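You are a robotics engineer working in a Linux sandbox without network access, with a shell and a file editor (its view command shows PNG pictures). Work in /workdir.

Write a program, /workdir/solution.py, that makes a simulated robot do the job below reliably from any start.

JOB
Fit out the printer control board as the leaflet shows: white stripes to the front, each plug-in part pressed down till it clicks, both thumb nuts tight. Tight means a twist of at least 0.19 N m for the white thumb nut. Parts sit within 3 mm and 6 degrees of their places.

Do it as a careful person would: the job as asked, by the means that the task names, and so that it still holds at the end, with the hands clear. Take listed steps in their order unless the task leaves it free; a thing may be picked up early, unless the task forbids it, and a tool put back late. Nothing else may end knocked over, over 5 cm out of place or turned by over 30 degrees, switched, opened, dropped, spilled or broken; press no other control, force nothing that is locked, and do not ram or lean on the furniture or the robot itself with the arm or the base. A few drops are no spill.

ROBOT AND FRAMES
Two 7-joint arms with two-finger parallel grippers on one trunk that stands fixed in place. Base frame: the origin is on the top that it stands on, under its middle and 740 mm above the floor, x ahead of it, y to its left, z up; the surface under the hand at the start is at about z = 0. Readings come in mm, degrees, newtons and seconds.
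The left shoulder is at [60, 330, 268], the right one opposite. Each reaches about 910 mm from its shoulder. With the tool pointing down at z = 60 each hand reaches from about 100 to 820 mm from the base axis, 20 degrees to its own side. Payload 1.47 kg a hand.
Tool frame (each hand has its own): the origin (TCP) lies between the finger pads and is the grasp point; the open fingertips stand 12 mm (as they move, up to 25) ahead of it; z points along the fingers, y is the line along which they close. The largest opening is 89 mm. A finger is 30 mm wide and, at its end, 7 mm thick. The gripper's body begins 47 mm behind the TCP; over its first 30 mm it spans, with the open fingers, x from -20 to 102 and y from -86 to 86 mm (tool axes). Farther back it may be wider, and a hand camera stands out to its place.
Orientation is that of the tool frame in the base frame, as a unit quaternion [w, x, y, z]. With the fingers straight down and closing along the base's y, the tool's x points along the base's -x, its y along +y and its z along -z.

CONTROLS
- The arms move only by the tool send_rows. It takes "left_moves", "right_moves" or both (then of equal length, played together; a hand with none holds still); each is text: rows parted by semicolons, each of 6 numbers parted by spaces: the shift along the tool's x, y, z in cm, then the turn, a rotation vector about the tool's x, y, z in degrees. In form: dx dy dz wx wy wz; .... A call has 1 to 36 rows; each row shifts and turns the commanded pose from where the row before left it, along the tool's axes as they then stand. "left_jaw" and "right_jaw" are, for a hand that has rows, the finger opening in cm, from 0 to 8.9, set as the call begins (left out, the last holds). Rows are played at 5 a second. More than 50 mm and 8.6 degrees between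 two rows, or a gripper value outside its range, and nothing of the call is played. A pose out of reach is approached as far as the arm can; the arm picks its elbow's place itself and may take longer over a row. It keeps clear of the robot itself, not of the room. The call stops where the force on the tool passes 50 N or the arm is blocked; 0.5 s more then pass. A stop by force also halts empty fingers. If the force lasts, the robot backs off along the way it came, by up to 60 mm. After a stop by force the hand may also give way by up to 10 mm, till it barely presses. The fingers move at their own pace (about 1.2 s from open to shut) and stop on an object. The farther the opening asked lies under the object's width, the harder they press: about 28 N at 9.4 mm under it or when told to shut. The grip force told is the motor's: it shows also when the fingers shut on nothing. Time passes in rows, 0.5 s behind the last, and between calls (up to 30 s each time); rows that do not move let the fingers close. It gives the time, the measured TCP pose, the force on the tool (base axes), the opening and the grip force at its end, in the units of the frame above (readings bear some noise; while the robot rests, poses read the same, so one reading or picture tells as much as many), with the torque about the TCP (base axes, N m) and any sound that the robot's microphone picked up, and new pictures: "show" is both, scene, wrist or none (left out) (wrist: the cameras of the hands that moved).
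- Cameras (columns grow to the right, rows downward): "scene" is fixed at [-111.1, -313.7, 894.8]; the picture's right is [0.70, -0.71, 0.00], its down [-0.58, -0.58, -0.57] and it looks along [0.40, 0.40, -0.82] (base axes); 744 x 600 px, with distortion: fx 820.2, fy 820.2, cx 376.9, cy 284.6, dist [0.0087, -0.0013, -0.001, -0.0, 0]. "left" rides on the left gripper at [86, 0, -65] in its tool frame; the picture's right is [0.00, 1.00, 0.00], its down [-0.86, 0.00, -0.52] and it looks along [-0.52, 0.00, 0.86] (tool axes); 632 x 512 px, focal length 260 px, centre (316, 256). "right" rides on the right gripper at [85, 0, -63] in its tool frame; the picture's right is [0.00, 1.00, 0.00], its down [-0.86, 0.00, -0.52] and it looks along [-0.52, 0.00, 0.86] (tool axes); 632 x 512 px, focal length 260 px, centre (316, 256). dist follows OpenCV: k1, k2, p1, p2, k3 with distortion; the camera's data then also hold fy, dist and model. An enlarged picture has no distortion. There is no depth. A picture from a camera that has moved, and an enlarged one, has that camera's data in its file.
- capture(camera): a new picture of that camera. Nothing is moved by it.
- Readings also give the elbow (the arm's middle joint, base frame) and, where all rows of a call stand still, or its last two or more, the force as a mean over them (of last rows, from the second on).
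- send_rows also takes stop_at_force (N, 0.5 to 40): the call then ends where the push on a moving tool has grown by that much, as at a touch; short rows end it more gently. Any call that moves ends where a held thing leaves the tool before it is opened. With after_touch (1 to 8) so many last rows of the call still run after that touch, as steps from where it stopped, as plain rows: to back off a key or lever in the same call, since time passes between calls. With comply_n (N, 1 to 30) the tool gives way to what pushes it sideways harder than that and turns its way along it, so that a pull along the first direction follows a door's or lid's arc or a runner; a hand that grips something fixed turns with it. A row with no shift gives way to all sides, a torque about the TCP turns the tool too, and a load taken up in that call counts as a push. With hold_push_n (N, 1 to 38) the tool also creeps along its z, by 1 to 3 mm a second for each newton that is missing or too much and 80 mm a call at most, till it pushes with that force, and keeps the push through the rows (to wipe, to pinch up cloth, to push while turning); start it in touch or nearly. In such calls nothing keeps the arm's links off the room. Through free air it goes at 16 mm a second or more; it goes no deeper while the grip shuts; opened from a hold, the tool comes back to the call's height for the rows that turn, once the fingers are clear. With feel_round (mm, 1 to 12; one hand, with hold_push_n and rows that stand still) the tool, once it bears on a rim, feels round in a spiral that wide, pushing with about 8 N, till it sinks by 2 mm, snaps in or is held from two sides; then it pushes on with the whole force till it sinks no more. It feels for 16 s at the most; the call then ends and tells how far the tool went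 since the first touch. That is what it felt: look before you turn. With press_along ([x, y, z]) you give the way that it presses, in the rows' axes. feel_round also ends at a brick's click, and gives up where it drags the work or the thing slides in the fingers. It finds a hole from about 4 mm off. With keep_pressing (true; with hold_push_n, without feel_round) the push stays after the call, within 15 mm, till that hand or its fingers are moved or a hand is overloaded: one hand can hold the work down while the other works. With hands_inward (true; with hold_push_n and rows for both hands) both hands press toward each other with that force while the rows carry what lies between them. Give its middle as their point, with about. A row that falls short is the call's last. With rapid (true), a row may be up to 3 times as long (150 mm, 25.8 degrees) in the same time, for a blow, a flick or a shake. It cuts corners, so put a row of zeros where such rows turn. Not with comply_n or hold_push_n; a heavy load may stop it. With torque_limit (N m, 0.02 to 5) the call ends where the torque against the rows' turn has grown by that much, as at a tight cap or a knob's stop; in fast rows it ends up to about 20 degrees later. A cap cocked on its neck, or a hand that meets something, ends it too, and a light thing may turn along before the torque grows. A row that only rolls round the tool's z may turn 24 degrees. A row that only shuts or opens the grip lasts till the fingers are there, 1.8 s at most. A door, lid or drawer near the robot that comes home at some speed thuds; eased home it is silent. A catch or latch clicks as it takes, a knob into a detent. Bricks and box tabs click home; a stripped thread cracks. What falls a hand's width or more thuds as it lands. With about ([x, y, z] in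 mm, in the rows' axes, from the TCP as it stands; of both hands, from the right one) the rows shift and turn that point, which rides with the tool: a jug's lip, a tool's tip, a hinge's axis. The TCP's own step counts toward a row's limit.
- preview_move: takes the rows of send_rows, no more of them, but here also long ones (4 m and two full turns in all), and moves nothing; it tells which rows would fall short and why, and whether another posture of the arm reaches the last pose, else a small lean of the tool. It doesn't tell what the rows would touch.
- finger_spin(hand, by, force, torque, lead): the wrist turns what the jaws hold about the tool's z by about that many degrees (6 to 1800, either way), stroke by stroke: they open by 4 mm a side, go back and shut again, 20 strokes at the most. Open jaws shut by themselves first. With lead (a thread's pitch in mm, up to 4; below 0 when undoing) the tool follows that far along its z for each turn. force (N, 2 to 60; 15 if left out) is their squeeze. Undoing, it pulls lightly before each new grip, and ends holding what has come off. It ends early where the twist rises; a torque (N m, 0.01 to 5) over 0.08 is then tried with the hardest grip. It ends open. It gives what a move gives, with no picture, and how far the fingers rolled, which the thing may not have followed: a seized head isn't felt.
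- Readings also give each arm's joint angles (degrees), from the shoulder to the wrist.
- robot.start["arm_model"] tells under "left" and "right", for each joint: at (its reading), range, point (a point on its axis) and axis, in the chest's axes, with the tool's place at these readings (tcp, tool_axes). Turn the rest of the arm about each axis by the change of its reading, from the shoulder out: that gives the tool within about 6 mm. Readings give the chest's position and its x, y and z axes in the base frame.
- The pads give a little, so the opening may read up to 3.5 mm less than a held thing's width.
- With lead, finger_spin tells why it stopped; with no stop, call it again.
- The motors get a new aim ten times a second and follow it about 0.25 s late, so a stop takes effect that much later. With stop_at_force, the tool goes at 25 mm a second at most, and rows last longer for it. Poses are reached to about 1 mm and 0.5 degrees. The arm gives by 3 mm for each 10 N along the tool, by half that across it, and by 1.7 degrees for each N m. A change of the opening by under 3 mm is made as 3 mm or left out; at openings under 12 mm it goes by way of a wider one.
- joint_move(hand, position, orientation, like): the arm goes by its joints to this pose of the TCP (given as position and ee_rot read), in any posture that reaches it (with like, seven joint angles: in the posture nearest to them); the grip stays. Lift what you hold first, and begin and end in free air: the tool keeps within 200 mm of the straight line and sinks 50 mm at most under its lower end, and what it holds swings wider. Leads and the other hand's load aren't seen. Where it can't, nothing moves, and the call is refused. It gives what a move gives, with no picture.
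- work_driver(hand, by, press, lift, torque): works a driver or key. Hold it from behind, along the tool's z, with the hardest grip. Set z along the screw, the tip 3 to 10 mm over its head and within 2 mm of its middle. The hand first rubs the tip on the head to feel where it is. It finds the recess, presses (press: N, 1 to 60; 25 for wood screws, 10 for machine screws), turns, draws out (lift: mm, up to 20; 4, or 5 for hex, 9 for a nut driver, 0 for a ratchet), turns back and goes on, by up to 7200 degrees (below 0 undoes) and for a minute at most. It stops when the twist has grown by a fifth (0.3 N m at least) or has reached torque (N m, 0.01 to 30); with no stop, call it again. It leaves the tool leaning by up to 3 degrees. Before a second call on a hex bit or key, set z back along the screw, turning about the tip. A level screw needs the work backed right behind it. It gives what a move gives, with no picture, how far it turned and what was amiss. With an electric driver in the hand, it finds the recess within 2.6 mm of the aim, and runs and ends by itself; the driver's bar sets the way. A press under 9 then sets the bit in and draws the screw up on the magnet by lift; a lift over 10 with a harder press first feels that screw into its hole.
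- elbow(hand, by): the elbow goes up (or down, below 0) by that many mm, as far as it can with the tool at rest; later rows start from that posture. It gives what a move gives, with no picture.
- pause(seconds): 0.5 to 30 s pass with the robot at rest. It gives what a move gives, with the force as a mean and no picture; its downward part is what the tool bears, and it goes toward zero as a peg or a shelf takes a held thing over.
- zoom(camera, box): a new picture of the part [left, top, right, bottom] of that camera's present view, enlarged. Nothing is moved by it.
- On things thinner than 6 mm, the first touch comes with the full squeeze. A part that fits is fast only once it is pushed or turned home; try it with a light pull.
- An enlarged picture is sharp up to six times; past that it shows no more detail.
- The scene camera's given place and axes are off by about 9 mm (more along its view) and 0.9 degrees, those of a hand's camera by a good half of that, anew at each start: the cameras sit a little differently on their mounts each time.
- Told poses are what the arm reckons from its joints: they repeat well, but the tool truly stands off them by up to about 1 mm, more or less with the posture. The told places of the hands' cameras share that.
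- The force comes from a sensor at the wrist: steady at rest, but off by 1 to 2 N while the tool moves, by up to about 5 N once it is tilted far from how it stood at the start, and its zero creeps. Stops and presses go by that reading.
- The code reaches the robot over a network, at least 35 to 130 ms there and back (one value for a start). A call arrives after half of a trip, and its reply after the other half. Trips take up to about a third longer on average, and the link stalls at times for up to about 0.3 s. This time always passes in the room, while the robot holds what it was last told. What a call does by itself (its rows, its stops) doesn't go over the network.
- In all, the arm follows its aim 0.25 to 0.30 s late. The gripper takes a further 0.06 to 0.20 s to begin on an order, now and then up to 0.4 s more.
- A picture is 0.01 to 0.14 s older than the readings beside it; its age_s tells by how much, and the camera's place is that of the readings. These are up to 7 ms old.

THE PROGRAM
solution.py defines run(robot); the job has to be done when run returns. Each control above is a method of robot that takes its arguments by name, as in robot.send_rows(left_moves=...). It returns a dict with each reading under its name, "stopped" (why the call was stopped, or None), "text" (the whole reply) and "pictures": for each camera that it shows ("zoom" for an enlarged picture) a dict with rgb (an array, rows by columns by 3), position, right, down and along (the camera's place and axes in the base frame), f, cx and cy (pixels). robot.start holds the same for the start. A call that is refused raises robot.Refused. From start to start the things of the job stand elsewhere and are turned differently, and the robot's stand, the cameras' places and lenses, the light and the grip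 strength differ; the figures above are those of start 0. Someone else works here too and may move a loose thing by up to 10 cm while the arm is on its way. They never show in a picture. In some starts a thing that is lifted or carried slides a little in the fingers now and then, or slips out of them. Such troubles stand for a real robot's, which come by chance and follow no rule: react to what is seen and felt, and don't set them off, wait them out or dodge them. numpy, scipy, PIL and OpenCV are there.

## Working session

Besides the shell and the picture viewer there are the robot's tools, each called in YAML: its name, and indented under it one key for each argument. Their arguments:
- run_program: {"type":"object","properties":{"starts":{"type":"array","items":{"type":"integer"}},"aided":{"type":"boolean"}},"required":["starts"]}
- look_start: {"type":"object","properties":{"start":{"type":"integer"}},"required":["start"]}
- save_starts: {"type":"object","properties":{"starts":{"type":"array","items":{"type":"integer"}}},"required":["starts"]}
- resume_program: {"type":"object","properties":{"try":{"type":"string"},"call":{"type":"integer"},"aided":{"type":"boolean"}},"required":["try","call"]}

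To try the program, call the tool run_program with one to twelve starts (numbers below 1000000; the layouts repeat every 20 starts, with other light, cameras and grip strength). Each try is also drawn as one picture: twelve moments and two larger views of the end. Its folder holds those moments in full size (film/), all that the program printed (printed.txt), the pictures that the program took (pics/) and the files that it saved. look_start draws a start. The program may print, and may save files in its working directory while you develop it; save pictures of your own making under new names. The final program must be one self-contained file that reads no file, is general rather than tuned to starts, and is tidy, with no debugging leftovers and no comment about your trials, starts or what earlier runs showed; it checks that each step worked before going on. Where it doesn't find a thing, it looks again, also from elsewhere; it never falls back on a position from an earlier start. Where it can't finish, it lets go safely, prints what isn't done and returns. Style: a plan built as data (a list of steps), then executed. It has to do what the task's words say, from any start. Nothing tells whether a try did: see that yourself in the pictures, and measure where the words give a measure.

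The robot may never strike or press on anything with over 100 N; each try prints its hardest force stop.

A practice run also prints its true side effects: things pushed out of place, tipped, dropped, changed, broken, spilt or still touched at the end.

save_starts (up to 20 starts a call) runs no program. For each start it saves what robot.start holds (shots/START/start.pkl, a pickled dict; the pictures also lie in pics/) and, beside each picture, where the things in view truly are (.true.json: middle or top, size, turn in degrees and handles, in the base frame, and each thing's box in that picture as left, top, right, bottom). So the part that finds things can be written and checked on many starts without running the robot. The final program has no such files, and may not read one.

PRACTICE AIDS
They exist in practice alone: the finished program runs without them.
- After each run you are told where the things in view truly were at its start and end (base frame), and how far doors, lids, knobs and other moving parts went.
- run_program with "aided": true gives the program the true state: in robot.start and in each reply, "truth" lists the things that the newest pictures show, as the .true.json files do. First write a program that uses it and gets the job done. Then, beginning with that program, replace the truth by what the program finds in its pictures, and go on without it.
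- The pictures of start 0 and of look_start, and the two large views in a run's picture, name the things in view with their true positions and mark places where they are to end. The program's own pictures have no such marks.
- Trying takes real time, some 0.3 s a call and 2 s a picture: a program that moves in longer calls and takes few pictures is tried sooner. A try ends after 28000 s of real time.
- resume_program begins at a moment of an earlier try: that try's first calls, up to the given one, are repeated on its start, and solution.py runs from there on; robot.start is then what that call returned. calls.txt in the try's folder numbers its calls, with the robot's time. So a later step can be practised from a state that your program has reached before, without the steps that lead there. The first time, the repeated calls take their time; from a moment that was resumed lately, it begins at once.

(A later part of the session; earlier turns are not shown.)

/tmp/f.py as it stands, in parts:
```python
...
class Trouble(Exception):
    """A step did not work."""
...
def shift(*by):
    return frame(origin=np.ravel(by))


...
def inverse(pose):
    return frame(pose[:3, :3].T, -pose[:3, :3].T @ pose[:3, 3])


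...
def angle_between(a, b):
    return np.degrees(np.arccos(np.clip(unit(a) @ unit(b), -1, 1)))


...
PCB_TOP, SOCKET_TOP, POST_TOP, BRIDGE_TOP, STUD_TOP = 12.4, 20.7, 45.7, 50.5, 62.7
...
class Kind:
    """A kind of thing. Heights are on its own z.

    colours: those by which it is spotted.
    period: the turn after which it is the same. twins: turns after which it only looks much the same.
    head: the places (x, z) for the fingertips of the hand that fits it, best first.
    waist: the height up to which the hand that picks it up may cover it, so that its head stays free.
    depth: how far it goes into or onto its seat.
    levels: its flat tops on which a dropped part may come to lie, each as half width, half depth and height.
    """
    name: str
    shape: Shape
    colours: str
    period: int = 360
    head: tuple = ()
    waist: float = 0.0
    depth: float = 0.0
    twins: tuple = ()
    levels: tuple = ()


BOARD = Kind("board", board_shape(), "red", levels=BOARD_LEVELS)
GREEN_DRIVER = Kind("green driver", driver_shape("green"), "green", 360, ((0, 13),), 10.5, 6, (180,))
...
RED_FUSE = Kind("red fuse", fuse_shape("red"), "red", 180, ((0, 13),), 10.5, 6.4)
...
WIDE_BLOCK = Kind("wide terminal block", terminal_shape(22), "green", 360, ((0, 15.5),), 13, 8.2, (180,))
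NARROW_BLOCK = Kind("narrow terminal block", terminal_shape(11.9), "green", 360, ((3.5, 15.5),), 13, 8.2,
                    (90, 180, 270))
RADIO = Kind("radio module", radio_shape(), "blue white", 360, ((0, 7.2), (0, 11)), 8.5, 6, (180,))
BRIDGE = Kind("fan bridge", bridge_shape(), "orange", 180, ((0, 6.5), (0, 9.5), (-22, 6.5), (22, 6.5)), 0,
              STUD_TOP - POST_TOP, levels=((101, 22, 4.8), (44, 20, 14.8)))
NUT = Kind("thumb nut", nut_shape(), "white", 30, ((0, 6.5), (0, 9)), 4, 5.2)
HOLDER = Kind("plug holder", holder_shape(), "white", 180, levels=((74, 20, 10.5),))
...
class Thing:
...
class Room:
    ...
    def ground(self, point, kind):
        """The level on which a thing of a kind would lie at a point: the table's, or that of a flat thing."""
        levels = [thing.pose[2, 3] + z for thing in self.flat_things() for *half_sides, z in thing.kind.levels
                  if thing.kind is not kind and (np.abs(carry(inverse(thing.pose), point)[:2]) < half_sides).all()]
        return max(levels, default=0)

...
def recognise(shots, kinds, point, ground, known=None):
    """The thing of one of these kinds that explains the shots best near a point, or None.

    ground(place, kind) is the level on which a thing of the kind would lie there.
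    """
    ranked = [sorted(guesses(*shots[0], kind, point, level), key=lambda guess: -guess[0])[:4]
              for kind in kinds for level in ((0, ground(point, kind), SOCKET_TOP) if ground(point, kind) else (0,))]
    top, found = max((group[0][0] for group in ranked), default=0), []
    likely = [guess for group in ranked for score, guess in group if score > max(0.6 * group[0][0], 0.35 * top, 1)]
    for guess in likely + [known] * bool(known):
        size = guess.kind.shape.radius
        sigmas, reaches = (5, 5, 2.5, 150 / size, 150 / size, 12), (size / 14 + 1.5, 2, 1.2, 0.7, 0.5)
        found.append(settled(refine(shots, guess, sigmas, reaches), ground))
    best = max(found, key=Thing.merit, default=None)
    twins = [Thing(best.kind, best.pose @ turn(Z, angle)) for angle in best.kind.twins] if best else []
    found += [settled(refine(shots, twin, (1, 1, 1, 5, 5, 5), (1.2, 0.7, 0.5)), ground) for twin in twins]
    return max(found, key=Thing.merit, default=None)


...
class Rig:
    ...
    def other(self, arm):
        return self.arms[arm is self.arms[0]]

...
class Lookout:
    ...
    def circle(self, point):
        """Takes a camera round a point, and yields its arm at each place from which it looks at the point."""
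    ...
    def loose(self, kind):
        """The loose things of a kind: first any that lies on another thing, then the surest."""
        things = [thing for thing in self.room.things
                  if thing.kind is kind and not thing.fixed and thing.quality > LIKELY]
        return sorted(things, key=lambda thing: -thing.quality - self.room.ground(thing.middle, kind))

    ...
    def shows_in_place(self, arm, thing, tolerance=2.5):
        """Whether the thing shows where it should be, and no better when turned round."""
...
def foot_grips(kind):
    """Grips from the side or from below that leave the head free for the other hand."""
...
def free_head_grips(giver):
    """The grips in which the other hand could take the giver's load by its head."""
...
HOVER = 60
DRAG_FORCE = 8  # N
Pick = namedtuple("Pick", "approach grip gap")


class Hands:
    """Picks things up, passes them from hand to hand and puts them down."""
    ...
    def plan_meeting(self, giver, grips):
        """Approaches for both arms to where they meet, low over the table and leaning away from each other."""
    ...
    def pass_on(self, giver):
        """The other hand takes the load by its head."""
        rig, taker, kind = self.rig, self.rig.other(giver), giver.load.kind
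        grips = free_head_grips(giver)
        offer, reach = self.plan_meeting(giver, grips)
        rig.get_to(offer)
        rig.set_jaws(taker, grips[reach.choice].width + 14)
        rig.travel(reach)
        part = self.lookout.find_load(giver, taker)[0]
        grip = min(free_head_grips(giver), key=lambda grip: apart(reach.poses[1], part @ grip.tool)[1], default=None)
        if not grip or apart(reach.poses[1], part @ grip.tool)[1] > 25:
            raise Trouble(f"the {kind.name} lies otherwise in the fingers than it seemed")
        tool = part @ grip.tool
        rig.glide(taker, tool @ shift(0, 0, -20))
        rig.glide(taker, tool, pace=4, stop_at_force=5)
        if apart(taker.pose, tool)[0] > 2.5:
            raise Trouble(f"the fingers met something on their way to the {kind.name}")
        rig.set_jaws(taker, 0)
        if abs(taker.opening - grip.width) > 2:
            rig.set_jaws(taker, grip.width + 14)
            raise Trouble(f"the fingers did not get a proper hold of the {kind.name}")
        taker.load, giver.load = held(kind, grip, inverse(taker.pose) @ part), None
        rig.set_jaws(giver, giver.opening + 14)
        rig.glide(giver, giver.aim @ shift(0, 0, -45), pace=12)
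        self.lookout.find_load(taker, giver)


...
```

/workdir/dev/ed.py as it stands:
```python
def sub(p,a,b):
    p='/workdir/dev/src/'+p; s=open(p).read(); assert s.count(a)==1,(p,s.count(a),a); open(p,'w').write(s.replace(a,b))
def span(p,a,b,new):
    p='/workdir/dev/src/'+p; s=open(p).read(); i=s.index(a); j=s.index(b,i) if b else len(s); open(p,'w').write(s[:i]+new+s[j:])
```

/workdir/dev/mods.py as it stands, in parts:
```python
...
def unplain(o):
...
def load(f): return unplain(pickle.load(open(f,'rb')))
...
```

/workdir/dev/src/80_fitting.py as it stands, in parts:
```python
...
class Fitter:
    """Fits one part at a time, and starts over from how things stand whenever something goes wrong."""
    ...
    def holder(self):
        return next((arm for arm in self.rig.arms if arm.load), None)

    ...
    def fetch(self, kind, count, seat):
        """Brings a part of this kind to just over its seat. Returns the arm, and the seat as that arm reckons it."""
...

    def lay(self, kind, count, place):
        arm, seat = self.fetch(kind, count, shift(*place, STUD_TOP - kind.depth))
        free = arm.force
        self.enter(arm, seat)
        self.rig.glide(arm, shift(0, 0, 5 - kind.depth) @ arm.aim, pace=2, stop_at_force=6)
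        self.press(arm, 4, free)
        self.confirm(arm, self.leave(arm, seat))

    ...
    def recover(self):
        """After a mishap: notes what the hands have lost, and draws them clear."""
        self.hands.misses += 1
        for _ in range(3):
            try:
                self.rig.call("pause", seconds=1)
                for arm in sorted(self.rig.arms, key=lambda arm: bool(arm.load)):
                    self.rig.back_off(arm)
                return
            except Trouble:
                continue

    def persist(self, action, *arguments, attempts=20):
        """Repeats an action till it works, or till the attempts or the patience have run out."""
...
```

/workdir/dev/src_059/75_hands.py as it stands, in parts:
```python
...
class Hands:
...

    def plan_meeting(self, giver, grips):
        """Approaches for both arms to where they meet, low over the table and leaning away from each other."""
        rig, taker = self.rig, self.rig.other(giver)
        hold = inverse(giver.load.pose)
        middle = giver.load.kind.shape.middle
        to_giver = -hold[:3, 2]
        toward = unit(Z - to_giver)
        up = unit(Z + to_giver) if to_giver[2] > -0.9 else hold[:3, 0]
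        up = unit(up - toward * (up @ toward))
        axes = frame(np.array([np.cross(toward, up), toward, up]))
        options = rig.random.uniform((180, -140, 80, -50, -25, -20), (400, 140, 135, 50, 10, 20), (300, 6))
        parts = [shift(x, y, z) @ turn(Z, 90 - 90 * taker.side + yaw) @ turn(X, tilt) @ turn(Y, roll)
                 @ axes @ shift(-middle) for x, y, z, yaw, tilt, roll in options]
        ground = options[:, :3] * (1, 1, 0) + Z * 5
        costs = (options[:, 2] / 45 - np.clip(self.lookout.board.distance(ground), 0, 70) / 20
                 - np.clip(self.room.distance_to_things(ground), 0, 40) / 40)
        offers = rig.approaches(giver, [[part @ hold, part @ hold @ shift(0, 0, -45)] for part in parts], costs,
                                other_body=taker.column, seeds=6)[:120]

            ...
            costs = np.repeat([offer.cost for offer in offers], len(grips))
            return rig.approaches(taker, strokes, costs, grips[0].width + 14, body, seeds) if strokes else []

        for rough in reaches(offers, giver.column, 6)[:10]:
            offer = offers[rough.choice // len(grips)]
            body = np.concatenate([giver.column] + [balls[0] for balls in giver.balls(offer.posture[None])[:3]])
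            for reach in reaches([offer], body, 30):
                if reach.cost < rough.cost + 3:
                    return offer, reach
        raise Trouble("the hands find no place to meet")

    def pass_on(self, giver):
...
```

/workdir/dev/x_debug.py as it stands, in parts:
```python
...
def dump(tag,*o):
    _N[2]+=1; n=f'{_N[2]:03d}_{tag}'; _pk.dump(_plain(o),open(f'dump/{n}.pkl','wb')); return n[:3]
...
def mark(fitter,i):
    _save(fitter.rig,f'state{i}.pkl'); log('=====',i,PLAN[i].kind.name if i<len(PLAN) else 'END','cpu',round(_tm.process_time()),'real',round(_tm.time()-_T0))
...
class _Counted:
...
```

View /workdir/view/a.png

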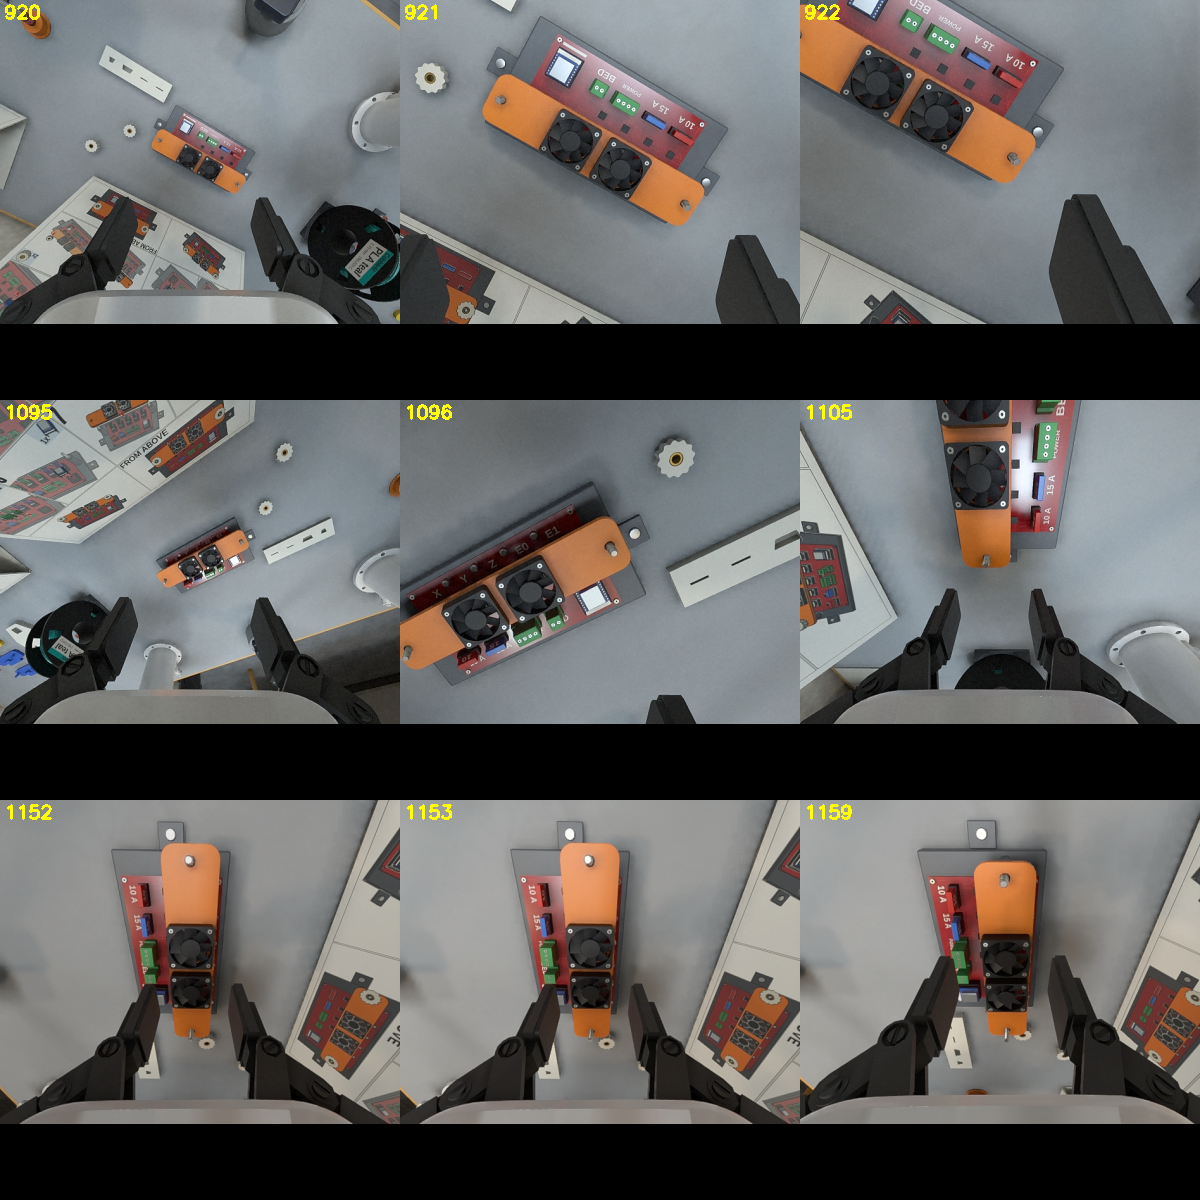

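```bash
cd /workdir; cat dev/mods.py | head -40; cat dev/src/50_arms.py
```

```text
import glob,os
_d=os.path.dirname(os.path.abspath(__file__))
for _f in sorted(glob.glob(_d+'/src/*.py')): exec(compile(open(_f).read(),_f,'exec'))
import pickle,time,json,sys
np.set_printoptions(precision=2,suppress=True,linewidth=200)
def draw(view,shape,placing,others=(),reach=.6,k=1,gamma=.7,im=None):
    if im is None:
        im=np.clip((view.rgb*view.gains/255.)**gamma*255,0,255).astype('u1'); im=cv2.resize(im,None,fx=k,fy=k,interpolation=cv2.INTER_CUBIC)
    o=outline_of(view,shape,placing,others)
    if len(o.points)>5:
        f,c=seek_edges(view,o,reach); e=np.abs(((f-o.pixels)*o.normals).sum(1))*o.scale
        for p,cc,ee,s in zip(o.pixels,c,e,o.scale):
            cv2.circle(im,tuple((((p+.5)*k-.5)*16).astype(int)),16,(0,255,255) if cc>0 and ee<.12+s else (255,255,0) if cc>0 else (255,0,255),-1,cv2.LINE_AA,4)
    return im
def sheet(ims,cols,name='view/a.png',sc=1):
    if sc!=1: ims=[cv2.resize(i,None,fx=sc,fy=sc,interpolation=cv2.INTER_AREA) for i in ims]
    h=max(i.shape[0] for i in ims); w=max(i.shape[1] for i in ims); M=np.zeros((h*((len(ims)+cols-1)//cols),w*cols,3),'u1')
    for n,i in enumerate(ims): M[n//cols*h:n//cols*h+i.shape[0],n%cols*w:n%cols*w+i.shape[1]]=i
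    cv2.imwrite(name,M[...,::-1])
def fit_dims(make,dims,free,sights,sigmas,reaches,values=None,dsig=1.0):
    """sights: (view, placing(values), others). Also fits the named dims."""
    sigmas=np.asarray(sigmas,float); n=len(sigmas); values=np.zeros(n) if values is None else values.copy(); dims=dict(dims); d0=np.array([dims[k] for k in free])
    for reach in reaches:
        shape=make(**dims); alt=[make(**{**dims,k:dims[k]+.01}) for k in free]; E=[];J=[];W=[];G=[]
        for view,placing,others in sights:
            T=placing(values); o=outline_of(view,shape,T,others)
            if len(o.points)<6: continue
            f,c=seek_edges(view,o,reach)
            er=lambda T,pts:((view.pixels(carry(T,pts))-f)*o.normals).sum(1)*o.scale
            e=er(T,o.points); cols=[]
            for s in np.eye(n)*.01:
                T2=placing(values+s); cols.append(er(T2,o.points)-e if np.abs(T2-T).max()>0 else 0*e)
            cols+=[er(T,a.edge_points(o.edges,o.shares,o.outward))-e for a in alt]
            E.append(e);J.append(np.array(cols).T/.01);W.append(c*min(1,200/len(c)));G.append(o.scale)
        E,J,W,G=map(np.concatenate,(E,J,W,G)); sg=np.r_[sigmas,np.full(len(free),dsig)]; cur=np.r_[values,np.array([dims[k] for k in free])-d0]; step=0*cur
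        for cut in (1.5,1.2,1,.8,.6,.6,.6):
            w=np.clip(1-((E+J@step)/np.maximum(cut*reach,1.2*G))**2,0,1)**2*W/(.06+.3*G+.1*reach)**2
            N=J.T@(J*w[:,None])+np.diag(sg**-2.); step=-np.linalg.solve(N,J.T@(w*E)+cur/sg**2)
        values+=step[:n]
        for k,s in zip(free,step[n:]): dims[k]+=s


# ---------------------------------------------------------------- arms

MARGIN = 12  # added to the arms' radii, since the robot keeps this much farther from itself than from the room
EASY_POSTURES = (-160, -60, -70, 60, -150, -40, -170), (160, 40, 70, 170, 150, 110, 170)  # each joint from, to
COLUMN_RADII = np.array((76, 72, 65, 58, 56, 56, 56)) + MARGIN
MAST = np.array([(0, 0, 20, 45), (0, 0, 65, 40), (42, 0, 112, 31), (0, 0, 112, 31), (-40, 0, 112, 31),
                 (-75, 0, 112, 42)] + [(27 - 0.24 * z, 0, z, 28) for z in range(150, 1000, 30)], float)

# For the balls round an arm: the joint that each starts from, how far it lies along each joint's axis, and its radius.
UPPER_ARM = np.array([(1, 0, 10, 0, 0, 0, 0, 0, 56), (1, 0, 68, 0, 0, 0, 0, 0, 55), (1, 0, 68, 60, 0, 0, 0, 0, 55),
                      (1, 0, 64, 115, 0, 0, 0, 0, 55), (1, 0, 5, 120, 0, 0, 0, 0, 56), (1, 0, 0, 200, 0, 0, 0, 0, 52),
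                      (2, 0, 0, -25, 15, 0, 0, 0, 52), (3, 0, 0, 0, 15, 0, 0, 0, 54), (3, 0, 0, 0, -62, 0, 0, 0, 55)])
FOREARM = np.array([(4, 0, 0, 0, 0, 0, 0, 0, 52), (4, 0, 0, 0, 0, 0, -45, 0, 46), (4, 0, 0, 0, 0, -65, -35, 0, 46),
                    (4, 0, 0, 0, 0, -130, -10, 0, 46), (4, 0, 0, 0, 0, -200, 0, 0, 50),
                    (4, 0, 0, 0, -5, -260, 0, 0, 52), (4, 0, 0, 0, -58, -270, 0, 0, 56)])


class Arm:
    """One arm: its geometry, its newest readings and what it holds."""

    def __init__(self, name, start):
        self.name = name
        model, chest = start["arm_model"][name], square_frame(start["chest axes"], start["chest position"])
        self.zero, self.limits = np.array(model["at"]), np.array(model["range"])
        self.limits[1, 0] = max(self.limits[1, 0], -85)  # the upper arm is not to lie back flat
        self.points, self.axes = carry(chest, model["point"]), unit(model["axis"]) @ chest[:3, :3].T
        self.tool = chest @ square_frame(model["tool_axes"], model["tcp"])
        self.side = np.sign(self.points[0, 1])
        self.column = np.c_[np.linspace(self.points[0] * (1, 1, 0), self.points[0], len(COLUMN_RADII)), COLUMN_RADII]
        self.read(start)
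        self.aim = self.pose
        picture = start["pictures"][name]
        camera = square_frame([picture[axis] for axis in ("right", "down", "along")], picture["position"])
        self.mount, self.gains = inverse(self.pose) @ camera, np.ones(3)
        self.wide = View(picture, self.pose, self.mount)
        self.load, self.shunned = None, []

    def read(self, reply):
        w, *xyz = reply[self.name + "_ee_rot"]
        self.pose = frame(Rotation.from_quat([*xyz, w]).as_matrix(), reply[self.name + "_position"])
        self.joints = np.array(reply[self.name + "_joint angles"])
        self.force = np.array(reply[self.name + "_wrist_force"])
        self.opening = max(reply[self.name + "_width"], 0.0)

    def gaze(self):
        """The point of the table that the camera looks at."""
        camera = self.pose @ self.mount
        return camera[:3, 3] - camera[:3, 2] * camera[2, 3] / camera[2, 2]

    def frames(self, postures):
        """For each posture, the tool's pose, and a point on each joint's axis with its direction."""
        angles, moves = np.radians(postures - self.zero), np.tile(np.eye(4), (len(postures), 1, 1))
        points, axes = [], []
        for point, axis, angle in zip(self.points, self.axes, angles.T[..., None, None]):
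            points.append(moves[:, :3, :3] @ point + moves[:, :3, 3])
            axes.append(moves[:, :3, :3] @ axis)
            spin = np.zeros((4, 4))
            spin[:3, :3], spin[:3, 3] = np.cross(np.eye(3), axis), np.cross(point, axis)
            moves = moves @ (np.eye(4) + np.sin(angle) * spin + (1 - np.cos(angle)) * (spin @ spin))
        return moves @ self.tool, np.stack(points, 1), np.stack(axes, 1)

    def solve(self, targets, postures, rounds, easing_rounds=0):
        """Postures that reach the targets, and how freely the tool can move there (0: not reached)."""
        for count in range(rounds):
            tools, points, axes = self.frames(postures)
            turns = Rotation.from_matrix(targets[:, :3, :3] @ tools[:, :3, :3].transpose(0, 2, 1)).as_rotvec()
            error = np.c_[(targets - tools)[:, :3, 3] / 300, turns][..., None]
            effect = np.concatenate([np.cross(axes, tools[:, None, :3, 3] - points) / 300, axes], 2)
            square = effect.transpose(0, 2, 1) @ effect
            ease = -np.radians(postures)[..., None] * np.c_[[0, 0, 0.12, 0, 0.04, 0, 0.04]] * (count < easing_rounds)
            step = ease + effect @ np.linalg.solve(square + 1e-3 * np.eye(6), error - effect.transpose(0, 2, 1) @ ease)
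            step = step[..., 0] / np.maximum(1, 2 * np.abs(step).max(1))
            postures = np.clip(postures + np.degrees(step), self.limits[:, 0] + 5, self.limits[:, 1] - 5)
        freedom = np.sqrt(np.abs(np.linalg.eigvalsh(square)[:, 0]))
        return postures, freedom * (np.linalg.norm(error[..., 0], axis=1) < 3e-3)

    def balls(self, postures, opening=None):
        """For each posture, balls that cover the upper arm, the forearm, the hand, and the fingers with their load."""
        opening = self.opening if opening is None else opening
        tools, points, axes = self.frames(postures)
        links = [np.dstack([points[:, link[:, 0]] - self.side * link[:, 1:8] @ axes,
                            np.tile(link[:, 8] + MARGIN, (len(tools), 1))]) for link in (UPPER_ARM, FOREARM)]
        ends = [(0, side * (opening / 2 + 4), tip_reach(opening) - 14, 20) for side in (-1, 1)]
        if self.load:
            shape = self.load.kind.shape
            count = int(shape.radius // 20) + 1
            along = shape.middle + np.outer(np.arange(1 - count, count) * 17, X)
            ends += [(*centre, min(shape.radius, 26)) for centre in carry(self.load.pose, along)]
        return *links, placed_balls(tools, hand_balls(opening)), placed_balls(tools, np.array(ends))

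    def body(self, posture=None):
        posture = self.joints if posture is None else posture
        return np.concatenate([self.column] + [balls[0] for balls in self.balls(posture[None])])


Approach = namedtuple("Approach", "cost arm posture poses choice")


class Rig:
    """Plans and makes the moves of both arms, and takes their pictures."""

    def __init__(self, robot):
        self.robot, self.arms = robot, [Arm(name, robot.start) for name in HANDS]
        columns = np.concatenate([arm.column for arm in self.arms])
        self.stand, self.room = np.r_[MAST, columns], Room(np.r_[MAST + (0, 0, 0, 8), columns - (0, 0, 0, 9)])
        self.random = np.random.default_rng(0)
        self.clicks, self.clock = 0, robot.start["clock"]

    def other(self, arm):
        return self.arms[arm is self.arms[0]]

    def call(self, control, **arguments):
        reply = getattr(self.robot, control)(**arguments)
        for arm in self.arms:
            arm.read(reply)
        self.clock = reply["clock"]
        self.clicks += len(re.findall(r"heard:.*(?:snap|click)", reply["text"]))
        for arm in self.arms:
            if arm.load and arm.opening < 2.5:
                kind, arm.load, arm.aim = arm.load.kind, None, arm.pose
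                self.room.last_seen[kind] = arm.pose[:3, 3] * (1, 1, 0)
                raise Trouble(f"the {kind.name} slipped out of the fingers")
        return reply

    # Planning

    def clearance(self, arm, postures, opening=None, other_body=None, close_work=False):
        """For each posture, the arm's distance from all else. Close work leaves the hand's end to finer checks."""
        upper, fore, hand, ends = arm.balls(postures, opening)
        other_body = self.other(arm).body() if other_body is None else other_body
        tool = hand if close_work else np.concatenate([hand, ends], 1)
        moving = np.concatenate([fore, tool], 1)
        hand_gap = self.room.clearance(tool).min(1) + (12 if close_work else 0)
        return np.minimum.reduce([
            hand_gap, self.room.clearance(fore).min(1), gap_between(moving, np.r_[MAST, other_body]),
            gap_between(upper[:, 2:], np.r_[MAST, other_body]), gap_between(tool, arm.column),
            gap_between(tool, upper), gap_between(hand[:, :-2], fore[:, 3:]) + 5])

    def approaches(self, arm, strokes, penalties=0.0, opening=None, other_body=None, seeds=14):
        """For each stroke (a list of poses) that the arm can follow, its best posture at the first; best first."""
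        strokes = np.array(strokes)
        targets = np.repeat(strokes, seeds, axis=0)
        first = self.random.uniform(*EASY_POSTURES, (len(targets), 7))
        first[1::2, :6] = arm.joints[:6] / 2 + arm.zero[:6] / 2
        first[::seeds] = arm.joints
        first, freedom = arm.solve(targets[:, 0], first, 36, 24 if seeds > 1 else 0)
        rows = np.flatnonzero(freedom > 0.04)
        if not len(rows):
            return []
        first = postures = first[rows]
        choices, worst = rows // seeds, np.zeros(len(rows))
        for index in range(strokes.shape[1]):
            postures, freedom = arm.solve(targets[rows, index], postures, 5)
            gap = self.clearance(arm, postures, opening, other_body, close_work=index > 0)
            slack = np.minimum(postures - arm.limits[:, 0], arm.limits[:, 1] - postures).min(1)
            elbow, (_, _, upper_roll, bend, fore_roll, wrist, _) = arm.frames(postures)[1][:, 3, 2], postures.T
            strain = np.maximum([(25 - slack) / 8, (0.2 - freedom) * 20, (480 - elbow) / 60, (35 - gap) / 10,
                                 (bend - 162) / 3, (abs(upper_roll) - 60) / 20, (abs(fore_roll) - 120) / 20,
                                 (15 - wrist) / 15], 0).sum(0)
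            worst = np.maximum(worst, np.where((freedom > 0.04) & (gap > 10) & (slack > 8), strain, np.inf))
        way = np.linalg.norm((first - arm.joints) / (120, 120, 120, 120, 90, 90, 220), axis=1) * (2 if arm.load else 1)
        costs = worst + way + np.broadcast_to(penalties, len(strokes))[choices]
        for posture in arm.shunned:
            costs += 3 * (np.abs(first - posture)[:, :6].max(1) < 20)
            costs += 3 * (np.abs(targets[rows, 0] - arm.frames(posture[None])[0]) < (0.2, 0.2, 0.2, 25)).all((1, 2))
        best = {}
        for row in np.argsort(costs):
            choice = choices[row]
            if np.isfinite(costs[row]):
                best.setdefault(choice, Approach(costs[row], arm, first[row], strokes[choice], choice))
        return list(best.values())

    def best_approach(self, arms, strokes, penalties=0.0, opening=None, seeds=14):
        """The best approach of any of these arms, given that the other will make way; or None."""
        ranked = [approach for arm in arms for approach in self.approaches(
            arm, strokes, penalties, opening, self.other(arm).column, seeds)]
        return min(ranked, key=lambda approach: approach.cost, default=None)

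    def route(self, arm, goal, straight):
        """Postures to pass on the way to the goal: the shortest free way through a web of random ones."""
        ends = np.array([arm.joints, goal])
        margin = min(20, self.clearance(arm, ends).min() - 2)

        def passable(a, b):
            return self.clearance(arm, np.linspace(a, b, int(np.abs(a - b).max() / 2.5) + 2)).min() > margin

        if straight and passable(*ends):
            return [goal]
        tools = arm.frames(ends)[0]
        lifts = np.array([[shift(0, 0, height) @ tools, tools @ shift(0, 0, -height)] for height in (240, 140, 60)])
        raised = arm.solve(lifts.reshape(-1, 4, 4), np.tile(ends, (6, 1)), 15)[0]
        for spread, least_gap in ((15, 20), (20, 12), (35, 12), (55, 9)):
            margin, shares = min(margin, least_gap), self.random.random((150, 1))
            nodes = shares * raised[0] + (1 - shares) * raised[1]
            nodes[::3] = raised[self.random.integers(len(raised), size=50)]
            nodes = np.r_[raised, nodes + self.random.normal(0, spread, (150, 7))]
            nodes = np.clip(nodes, arm.limits[:, 0] + 10, arm.limits[:, 1] - 10)
            nodes = np.r_[ends, nodes[self.clearance(arm, nodes) > margin][:70]]
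            lengths, checked = np.linalg.norm(nodes[:, None] - nodes, axis=2) + 20, set()
            lengths[0, 1] = np.inf
            for _ in range(250):
                before, path = dijkstra(lengths, indices=0, return_predecessors=True)[1], [1]
                while path[0] > 0:
                    path.insert(0, before[path[0]])
                if path[0] < 0:
                    break
                unchecked = [leg for leg in zip(path, path[1:]) if leg not in checked]
                if not unchecked:
                    return list(nodes[path[1:]])
                a, b = unchecked[0]
                checked.add((a, b))
                if not passable(nodes[a], nodes[b]):
                    lengths[a, b] = lengths[b, a] = np.inf
        log("  route", dump("route", arm.name, ends, self.other(arm).joints, arm.opening, arm.load), self.clearance(arm, ends))
        raise NoWay(f"the {arm.name} arm finds no free way")

    # Moving

    def swing(self, arm, posture, pose):
        """One move by the joints. False if the robot refuses it."""
        *xyz, w = Rotation.from_matrix(pose[:3, :3]).as_quat().tolist()
        try:
            reply = self.call("joint_move", hand=arm.name, position=pose[:3, 3].tolist(), orientation=[w, *xyz],
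                              like=posture.tolist())
        except self.robot.Refused:
            return False
        arm.aim = pose
        if reply["stopped"] or apart(arm.pose, pose)[0] > 8:
            arm.aim = arm.pose
            raise Trouble(f"the {arm.name} arm was held up: {reply['stopped']}")
        if np.abs(arm.joints - posture).max() > 10: log("POSTURE", arm.joints, posture)
        return True

    def travel(self, approach):
        """Takes the arm to the approach's first pose. A posture that it fails to reach stays shunned."""
        arm = approach.arm
        arm.shunned.append(approach.posture)
        for straight, stride in ((True, 70), (True, 14), (False, 14)):
            path = [arm.joints]
            for posture in self.route(arm, approach.posture, straight):
                path += list(np.linspace(path[-1], posture, int(np.abs(posture - path[-1]).max() // stride) + 2)[1:])
            poses = [*arm.frames(np.array(path))[0][1:-1], approach.poses[0]]
            if all(self.swing(arm, posture, pose) for posture, pose in zip(path[1:], poses)):
                arm.shunned.pop()
                return
        raise NoWay(f"the {arm.name} arm's moves were refused")

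    def go_to_any(self, arm, poses, penalties=0.0):
        """Takes the tool to the handiest of these poses; False if it can reach none."""
        for approach in self.approaches(arm, [[pose] for pose in poses], penalties)[:2]:
            try:
                self.travel(approach)
                return True
            except NoWay:
                continue
        return False

    def step_aside(self, arm, body=None):
        """Parks the arm high up on its own side, away from a place that the other's body is about to take."""
        def crowding(posture):
            gaps = gap_between(arm.body(posture)[len(arm.column) + 1:, None], body)
            return max(100 - gaps[4:].min(), 0) / 20 + max(30 - gaps.min(), 0) / 3

        if body is not None and not crowding(arm.joints):
            return
        places = [(330, 450), (180, 540), (420, 330), (250, 130), (30, 600)]
        strokes = [[shift(x, arm.side * y, 400) @ turn(Z, yaw) @ DOWN] for x, y in places for yaw in range(0, 360, 60)]
        ranked = self.approaches(arm, strokes, np.repeat(np.arange(len(places)), 6) / 2)
        if body is not None:
            ranked.sort(key=lambda approach: approach.cost + crowding(approach.posture))
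        if ranked and apart(arm.pose, ranked[0].poses[0])[0] > 20:
            self.travel(ranked[0])

    def get_to(self, approach, opening=None):
        """Has the other arm make way, sets the fingers, and goes to the approach's first pose."""
        arm = approach.arm
        self.step_aside(self.other(arm), arm.body(approach.posture))
        if opening is not None:
            self.set_jaws(arm, opening)
        self.travel(approach)

    def play(self, arm, poses, opening=None, **options):
        """Plays one row for each pose."""
        rows = [difference(a, b) / (10, 10, 10, 1, 1, 1) for a, b in zip([arm.aim, *poses], poses)]
        options[arm.name + "_moves"] = "; ".join(" ".join(f"{value:.4f}" for value in row) for row in rows)
        if opening is not None:
            options[arm.name + "_jaw"] = round(float(np.clip(opening, 0, WIDEST)) / 10, 2)
        reply = self.call("send_rows", **options)
        astray = apart(poses[-1], arm.pose)[0] > 1.8 + 0.5 * np.linalg.norm(arm.force)
        arm.aim = arm.pose if reply["stopped"] or astray or "hold_push_n" in options else poses[-1]
        if reply["stopped"] and not {"stop_at_force", "feel_round"} & options.keys():
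            raise Trouble(f"the {arm.name} arm was held up: {reply['stopped']}")
        return reply

    def glide(self, arm, *waypoints, pace=25, **options):
        """Moves the tool straight through the waypoints, by at most pace mm in each row."""
        poses = [arm.aim]
        for waypoint in waypoints:
            length, angle = apart(poses[-1], waypoint)
            poses += between(poses[-1], waypoint, int(max(length / pace, angle / 6)) + 1)
        for first in range(1, len(poses), 36):
            reply = self.play(arm, poses[first:first + 36], **options)
            if reply["stopped"]:
                break
        return reply

    def back_off(self, arm):
        """Draws the tool back if the hand is close to anything, with its fingers eased if they hold nothing."""
        if self.clearance(arm, arm.joints[None])[0] < 15:
            arm.aim = arm.pose
            if not arm.load:
                self.set_jaws(arm, arm.opening + 4)
            self.glide(arm, arm.pose @ shift(0, 0, -50), pace=8)

    def set_jaws(self, arm, opening):
        self.play(arm, [arm.aim], opening)
        return arm.opening

    # Looking

    def look(self, arm):
        return View(self.robot.capture(camera=arm.name)["pictures"][arm.name], arm.pose, arm.mount, arm.gains)

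    def zoom(self, arm, points, light=1.0):
        """An enlarged picture of these points, or None if the camera does not have their middle in view."""
        in_camera = carry(inverse(arm.pose @ arm.mount), points)
        pixels, size = arm.wide.pixels(in_camera), arm.wide.size
        if in_camera[:, 2].min() < 20 or not arm.wide.shows(pixels.mean(0), 8):
            return None
        span = size * np.clip((np.ptp(pixels, axis=0) / size).max(), 1 / 6, 1)
        corner = np.clip((pixels.min(0) + pixels.max(0) - span) / 2, 0, size - span)
        picture = self.robot.zoom(camera=arm.name, box=np.r_[corner, corner + span].round().astype(int).tolist())
        return View(picture["pictures"]["zoom"], arm.pose, arm.mount, arm.gains / light)


def viewpoints(arm, target, distance, slant=10, bearings=range(0, 360, 45)):
    """Tool poses from which the camera looks at the target, at a slant from above toward each bearing."""
    poses = []
    for bearing in bearings:
        along = carry(turn(Z, bearing) @ turn(Y, -slant), -Z)
        right = carry(turn(Z, bearing), Y)
        camera = frame(np.c_[right, np.cross(along, right), along], target - along * distance)
        poses.append(camera @ inverse(arm.mount))
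    return poses
```

```bash
cd /workdir; cat > /tmp/meet.py <<'EOF'
import sys; sys.path.insert(0,'/workdir/dev')
from mods import *
class R: pass
def make(d,state):
    r=R(); r.start=pickle.load(open(f'runs/{d}/start.pkl','rb')); f=Fitter(r); rig=f.rig
    u,things,m,g,l,aims,joints=pickle.load(open(f'runs/{d}/state{state}.pkl','rb'))
    rig.room.unseen=(np.unpackbits(u).reshape(-1,220,48)>0)[-125:].copy(); rig.room.things[:]=[unplain(t) for t in things]; f.lookout.board=rig.room.things[0]
    for i,a in enumerate(rig.arms): a.mount=m[i]; a.joints=joints[i]; a.pose=a.aim=aims[i]
    return f
if __name__=='__main__':
    f=make(sys.argv[1],int(sys.argv[2])); seen=set()
    for kind in (GREEN_DRIVER,RED_FUSE,WIDE_BLOCK,NARROW_BLOCK,RADIO,NUT):
        out={}
        for g in foot_grips(kind):
            key=(round(90-angle_between(g.tool[:3,2],Z)), round(abs(g.tool[1,1])))
            if key in out: continue
            res=''
            for arm in f.rig.arms:
                arm.load=Thing(kind,inverse(g.tool)); arm.opening=g.width
                hg=free_head_grips(arm)
                if not hg: res+=' nogrip'
                else:
                    try: o,r=f.hands.plan_meeting(arm,hg); res+=f' {r.cost:.0f}@{(o.poses[0]@arm.load.pose)[2,3]:.0f}'
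                    except Trouble: res+=' NONE'
                arm.load=None
            out[key]=res
        print(kind.name); print('   ','; '.join(f'{k}{v}' for k,v in sorted(out.items())),flush=True)
EOF
time python3 /tmp/meet.py 052_start47 5
```

```text
green driver
    (0, 0) 2@104 0@83; (0, 1) 3@82 0@105; (15, 0) 2@87 0@79; (30, 0) 4@80 3@129; (45, 0) 8@101 2@129; (60, 0) 10@124 4@127; (75, 0) NONE NONE; (90, 0) NONE 9@118; (90, 1) NONE NONE
red fuse
    (0, 0) 1@107 0@97; (0, 1) 3@123 1@123; (15, 0) 2@113 1@107; (15, 1) 3@103 0@102; (30, 0) 6@115 2@110; (30, 1) 5@103 2@110; (75, 0) NONE NONE; (75, 1) NONE 9@118; (90, 0) 14@122 13@134; (90, 1) NONE 15@123
wide terminal block
    (0, 0) 2@102 0@82; (0, 1) 2@83 1@88; (15, 0) 3@118 0@117; (15, 1) 3@113 0@84; (30, 0) 5@100 2@129; (30, 1) 4@121 3@109; (45, 0) 8@128 3@109; (45, 1) 6@110 3@129; (60, 0) 9@129 5@132; (60, 1) 10@128 13@104; (75, 0) NONE NONE; (75, 1) 21@107 NONE; (90, 0) 12@125 13@122; (90, 1) NONE 9@97
narrow terminal block
    (0, 0) 2@126 1@105; (0, 1) 1@91 0@108; (15, 0) 3@121 2@96; (15, 1) 3@115 2@112; (30, 0) 3@81 2@90; (30, 1) 5@105 2@115; (45, 0) 7@118 3@118; (45, 1) 6@133 4@116; (60, 0) 10@133 5@119; (60, 1) 10@111 7@125; (75, 0) NONE NONE; (75, 1) NONE NONE; (90, 0) 12@129 10@91; (90, 1) 10@89 NONE
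radio module
    (0, 0) 2@95 1@81; (0, 1) 2@81 2@83; (90, 0) 14@120 13@110
thumb nut
    (0, 0) 2@120 0@84; (0, 1) 2@76 0@100; (15, 0) 3@117 0@97; (15, 1) 3@106 0@99; (30, 0) 4@111 1@132; (30, 1) 4@87 2@98; (75, 0) NONE NONE; (75, 1) NONE NONE; (90, 0) 12@128 12@98; (90, 1) 11@127 10@121
real	2m49.935s
user	3m47.691s
sys	0m2.178s
```

```bash
cd /workdir; python3 - <<'EOF'
import sys; sys.path.insert(0,'dev')
from ed import *
sub('75_hands.py','''    def plan_meeting(self, giver, grips):
        """Approaches for both arms to where they meet, low over the table and leaning away from each other."""
''','''    def plan_meeting(self, giver, grips, bounds):
        """Approaches for both arms to where they meet, leaning away from each other; or None."""
''')
sub('75_hands.py','''rig.random.uniform((180, -140, 80, -50, -25, -20), (400, 140, 135, 50, 10, 20), (300, 6))''','''rig.random.uniform(*bounds, (300, 6))''')
sub('75_hands.py','''                    return offer, reach
        raise Trouble("the hands find no place to meet")
''','''                    self.dbg = options[offer.choice]  # dev
                    return offer, reach
        return None
''')
EOF
cat > /tmp/meet2.py <<'EOF'
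import sys; sys.path.insert(0,'/tmp')
from meet import *
f=make(sys.argv[1],int(sys.argv[2])); B=eval(sys.argv[3])
for kind in (GREEN_DRIVER,WIDE_BLOCK,NUT):
    seen=set()
    for g in foot_grips(kind):
        key=(round(90-angle_between(g.tool[:3,2],Z)), round(abs(g.tool[1,1])))
        if key in seen or key[0]<70: continue
        seen.add(key); res=''
        for arm in f.rig.arms:
            arm.load=Thing(kind,inverse(g.tool)); arm.opening=g.width
            p=f.hands.plan_meeting(arm,free_head_grips(arm),B)
            res+=f' {arm.name[0]} {p[1].cost:.0f}@{f.hands.dbg.round().astype(int)}' if p else ' NONE'
            arm.load=None
        print(kind.name,key,res,flush=True)
EOF
time python3 /tmp/meet2.py 052_start47 5 "((180,-200,100,-90,-45,-60),(480,200,330,90,45,60))"
```

```text
green driver (90, 1)  l 11@[407 -26 326 -13  30 -58] r 8@[232  67 189  74 -17  -5]
green driver (75, 0)  l 11@[384 -67 207   3   3  35] r 9@[ 467 -130  314   18  -20   20]
green driver (90, 0)  l 6@[190 -14 312  53 -28  41] r 8@[ 311 -167  312  -11  -24  -20]
wide terminal block (75, 1)  l 8@[ 197 -171  296   10   39   47] r 8@[ 426 -106  301  -13    9   40]
wide terminal block (90, 1)  l 8@[ 327 -168  302   -2   16  -17] r 7@[ 432 -188  310    4  -34   13]
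wide terminal block (75, 0)  l 8@[ 402 -186  295  -10   27  -13] r 10@[180  17 130  45   4  31]
wide terminal block (90, 0)  l 10@[ 402 -187  320   56   36   58] r 9@[434  46 242 -15  25  13]
thumb nut (75, 1)  l 11@[ 382 -121  253  -18   13   -2] r 9@[433  -9 200 -16  -1  12]
thumb nut (90, 1)  l 8@[428  -2 223  -8 -19  -2] r 6@[ 402 -131  287   -5  -16   14]
thumb nut (75, 0)  l 9@[ 330 -124  300   18   39   41] r 10@[240 -86 193  43 -12 -57]
thumb nut (90, 0)  l 9@[428 -72 193   1  12 -40] r 9@[ 471 -179  295   -2  -34   37]
real	0m38.128s
user	0m47.033s
sys	0m0.677s
```

```bash
cd /workdir; python3 - <<'EOF'
import sys; sys.path.insert(0,'dev')
from ed import *
sub('75_hands.py','''                    self.dbg = options[offer.choice]  # dev
''','')
sub('75_hands.py','''DRAG_FORCE = 8  # N
''','''DRAG_FORCE = 8  # N
# Where the hands may meet: from and to which x, y, z, yaw, tilt and roll. Opposed hands need more room.
LOW_MEETINGS = (180, -140, 80, -50, -25, -20), (400, 140, 135, 50, 10, 20)
HIGH_MEETINGS = (180, -190, 120, -70, -35, -50), (460, 190, 280, 70, 35, 50)
''')
sub('75_hands.py','''        offer, reach = self.plan_meeting(giver, grips)
''','''        plan = self.plan_meeting(giver, grips, LOW_MEETINGS)
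        if not plan or plan[1].cost > 11:
            plan = self.plan_meeting(giver, grips, HIGH_MEETINGS) or plan
        if not plan:
            raise Trouble("the hands find no place to meet")
        offer, reach = plan
''')
sub('30_catalogue.py','''    levels: its flat tops on which a dropped part may come to lie, each as half width, half depth and height.
''','''    levels: its flat tops on which a dropped part may come to lie, each as half width, half depth and height.
    perches: the other heights at which it may come to lie when it drops onto the board.
''')
sub('30_catalogue.py','''    levels: tuple = ()
''','''    levels: tuple = ()
    perches: tuple = (SOCKET_TOP,)
''')
sub('30_catalogue.py','''levels=((101, 22, 4.8), (44, 20, 14.8)))''','''levels=((101, 22, 4.8), (44, 20, 14.8)), perches=(24, 36, POST_TOP, 54, STUD_TOP))''')
sub('30_catalogue.py','''((0, 6.5), (0, 9)), 4, 5.2)''','''((0, 6.5), (0, 9)), 4, 5.2, perches=(SOCKET_TOP, 59))''')
sub('45_recognise.py','''(0, ground(point, kind), SOCKET_TOP) if''','''(0, ground(point, kind), *kind.perches) if''')
sub('80_fitting.py','''    def lay(self, kind, count, place):
        arm, seat = self.fetch(kind, count, shift(*place, STUD_TOP - kind.depth))
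''','''    def fell_into_place(self, thing):
        """Whether a part that has been lost shows in its place from two sides. If so, it is listed there."""
        if self.holder() or self.lookout.loose(thing.kind):
            return False
        looks = itertools.islice(self.lookout.circle(thing.middle), 3)
        if sum(self.lookout.shows_in_place(arm, thing) for arm in looks) < 2:
            return False
        self.room.things.append(thing)
        return True

    def lay(self, kind, count, place):
        seat = shift(*place, STUD_TOP - kind.depth)
        if kind is BRIDGE and self.fell_into_place(Thing(kind, self.lookout.board.pose @ seat, fixed=True)):
            return
        arm, seat = self.fetch(kind, count, seat)
''')
sub('80_fitting.py','''        """After a mishap: notes what the hands have lost, and draws them clear."""
        self.hands.misses += 1
''','''        """After a mishap: trusts the grip less, notes what the hands have lost, and draws them clear."""
        self.hands.misses += 1
        if arm := self.holder():
            arm.load.quality -= 0.25
''')
EOF
python3 dev/final.py /tmp/f.py
cat > dev/x_test.py <<'EOF'
def run(robot):
    _pk.dump(robot.start,open('start.pkl','wb'))
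    f=Fitter(_Counted(robot)); f.persist(f.lookout.calibrate); f.persist(f.lookout.survey); mark(f,0); print('ok')
EOF
python3 dev/build.py dev/x_debug.py dev/x_test.py
```

```text
unused local tighten _count
2312 lines; 0 over 120; []
2421 lines
```

run_program:
  starts: [71,74]
  aided: true

```text
start 71: the program ran to its end; ended at 131 s after 109 calls; force stops 0; side effects: none; picture: runs/064_start71/film.png
truly, at the start (base frame, mm): orange fan bridge middle [425.0, 30.0, 8.0], turned -90.0 degrees; green motor driver middle [373.0, 187.0, 7.0], turned 55.0 degrees; green motor driver middle [177.0, -50.0, 7.0], turned 155.0 degrees; green motor driver middle [328.0, 264.0, 7.0], turned 36.0 degrees; purple motor driver middle [124.0, 98.0, 7.0], turned 77.0 degrees; purple motor driver middle [440.0, -109.0, 7.0], turned 62.0 degrees; blue radio module middle [302.0, 190.0, 7.0], turned -110.0 degrees; red fuse middle [171.0, -127.0, 3.0], turned 37.0 degrees; blue fuse middle [228.0, -14.0, 3.0], turned -172.0 degrees; wide terminal block middle [164.0, -240.0, 6.0], turned -20.0 degrees; narrow terminal block middle [218.0, -296.0, 6.0], turned 124.0 degrees; white thumb nut middle [348.0, -131.0, 8.0], turned 77.0 degrees; white thumb nut middle [420.0, -191.0, 8.0], turned 130.0 degrees; teal filament spool middle [315.0, 385.0, 84.0], turned 0.0 degrees; leaflet middle [580.0, 48.0, 133.0], turned -89.0 degrees; white plug holder middle [240.0, -170.0, 5.0], turned -90.0 degrees
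truly, at the end (base frame, mm): orange fan bridge middle [425.0, 30.0, 8.0], turned -90.0 degrees; green motor driver middle [373.0, 187.0, 7.0], turned 55.0 degrees; green motor driver middle [177.0, -50.0, 7.0], turned 155.0 degrees; green motor driver middle [328.0, 264.0, 7.0], turned 36.0 degrees; purple motor driver middle [124.0, 98.0, 7.0], turned 77.0 degrees; purple motor driver middle [440.0, -109.0, 7.0], turned 62.0 degrees; red fuse middle [171.0, -127.0, 3.0], turned 37.0 degrees; blue fuse middle [228.0, -14.0, 3.0], turned -172.0 degrees; wide terminal block middle [164.0, -240.0, 6.0], turned -20.0 degrees; narrow terminal block middle [218.0, -296.0, 6.0], turned 124.0 degrees; white thumb nut middle [348.0, -131.0, 8.0], turned 77.0 degrees; white thumb nut middle [420.0, -191.0, 8.0], turned 130.0 degrees; teal filament spool middle [315.0, 385.0, 84.0], turned 0.0 degrees; leaflet middle [580.0, 48.0, 133.0], turned -89.0 degrees; ball bearing middle [358.0, 485.0, 15.0], turned -90.0 degrees; grey spool chock middle [315.0, 385.0, 11.0], turned -90.0 degrees
ok

start 74: the program ran to its end; ended at 145 s after 105 calls; force stops 0; side effects: none; picture: runs/064_start74/film.png
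truly, at the start (base frame, mm): orange fan bridge middle [445.0, 212.0, 8.0], turned 92.0 degrees; green motor driver middle [502.0, 273.0, 7.0], turned 39.0 degrees; green motor driver middle [285.0, 184.0, 7.0], turned 88.0 degrees; green motor driver middle [449.0, -49.0, 7.0], turned -157.0 degrees; purple motor driver middle [228.0, 20.0, 7.0], turned 136.0 degrees; purple motor driver middle [245.0, 359.0, 7.0], turned -55.0 degrees; blue radio module middle [368.0, 266.0, 7.0], turned -53.0 degrees; red fuse middle [231.0, -186.0, 3.0], turned 38.0 degrees; blue fuse middle [347.0, -209.0, 3.0], turned 44.0 degrees; wide terminal block middle [221.0, 125.0, 6.0], turned 44.0 degrees; narrow terminal block middle [386.0, -59.0, 6.0], turned 151.0 degrees; white thumb nut middle [470.0, 21.0, 8.0], turned -101.0 degrees; white thumb nut middle [406.0, -179.0, 8.0], turned -62.0 degrees; teal filament spool middle [365.0, 435.0, 84.0], turned 0.0 degrees; grey spool chock middle [365.0, 435.0, 11.0], turned -90.0 degrees; ball bearing middle [324.0, 535.0, 15.0], turned -90.0 degrees
truly, at the end (base frame, mm): orange fan bridge middle [445.0, 212.0, 8.0], turned 92.0 degrees; green motor driver middle [502.0, 273.0, 7.0], turned 39.0 degrees; green motor driver middle [285.0, 184.0, 7.0], turned 88.0 degrees; green motor driver middle [449.0, -49.0, 7.0], turned -157.0 degrees; purple motor driver middle [228.0, 20.0, 7.0], turned 136.0 degrees; purple motor driver middle [245.0, 359.0, 7.0], turned -55.0 degrees; blue radio module middle [368.0, 266.0, 7.0], turned -53.0 degrees; red fuse middle [231.0, -186.0, 3.0], turned 38.0 degrees; blue fuse middle [347.0, -209.0, 3.0], turned 44.0 degrees; wide terminal block middle [221.0, 125.0, 6.0], turned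 44.0 degrees; narrow terminal block middle [386.0, -59.0, 6.0], turned 151.0 degrees; white thumb nut middle [470.0, 21.0, 8.0], turned -101.0 degrees; white thumb nut middle [406.0, -179.0, 8.0], turned -62.0 degrees; teal filament spool middle [365.0, 435.0, 84.0], turned 0.0 degrees; leaflet middle [634.0, 80.0, 133.0], turned -90.0 degrees; ball bearing middle [324.0, 535.0, 15.0], turned -90.0 degrees
ok
```

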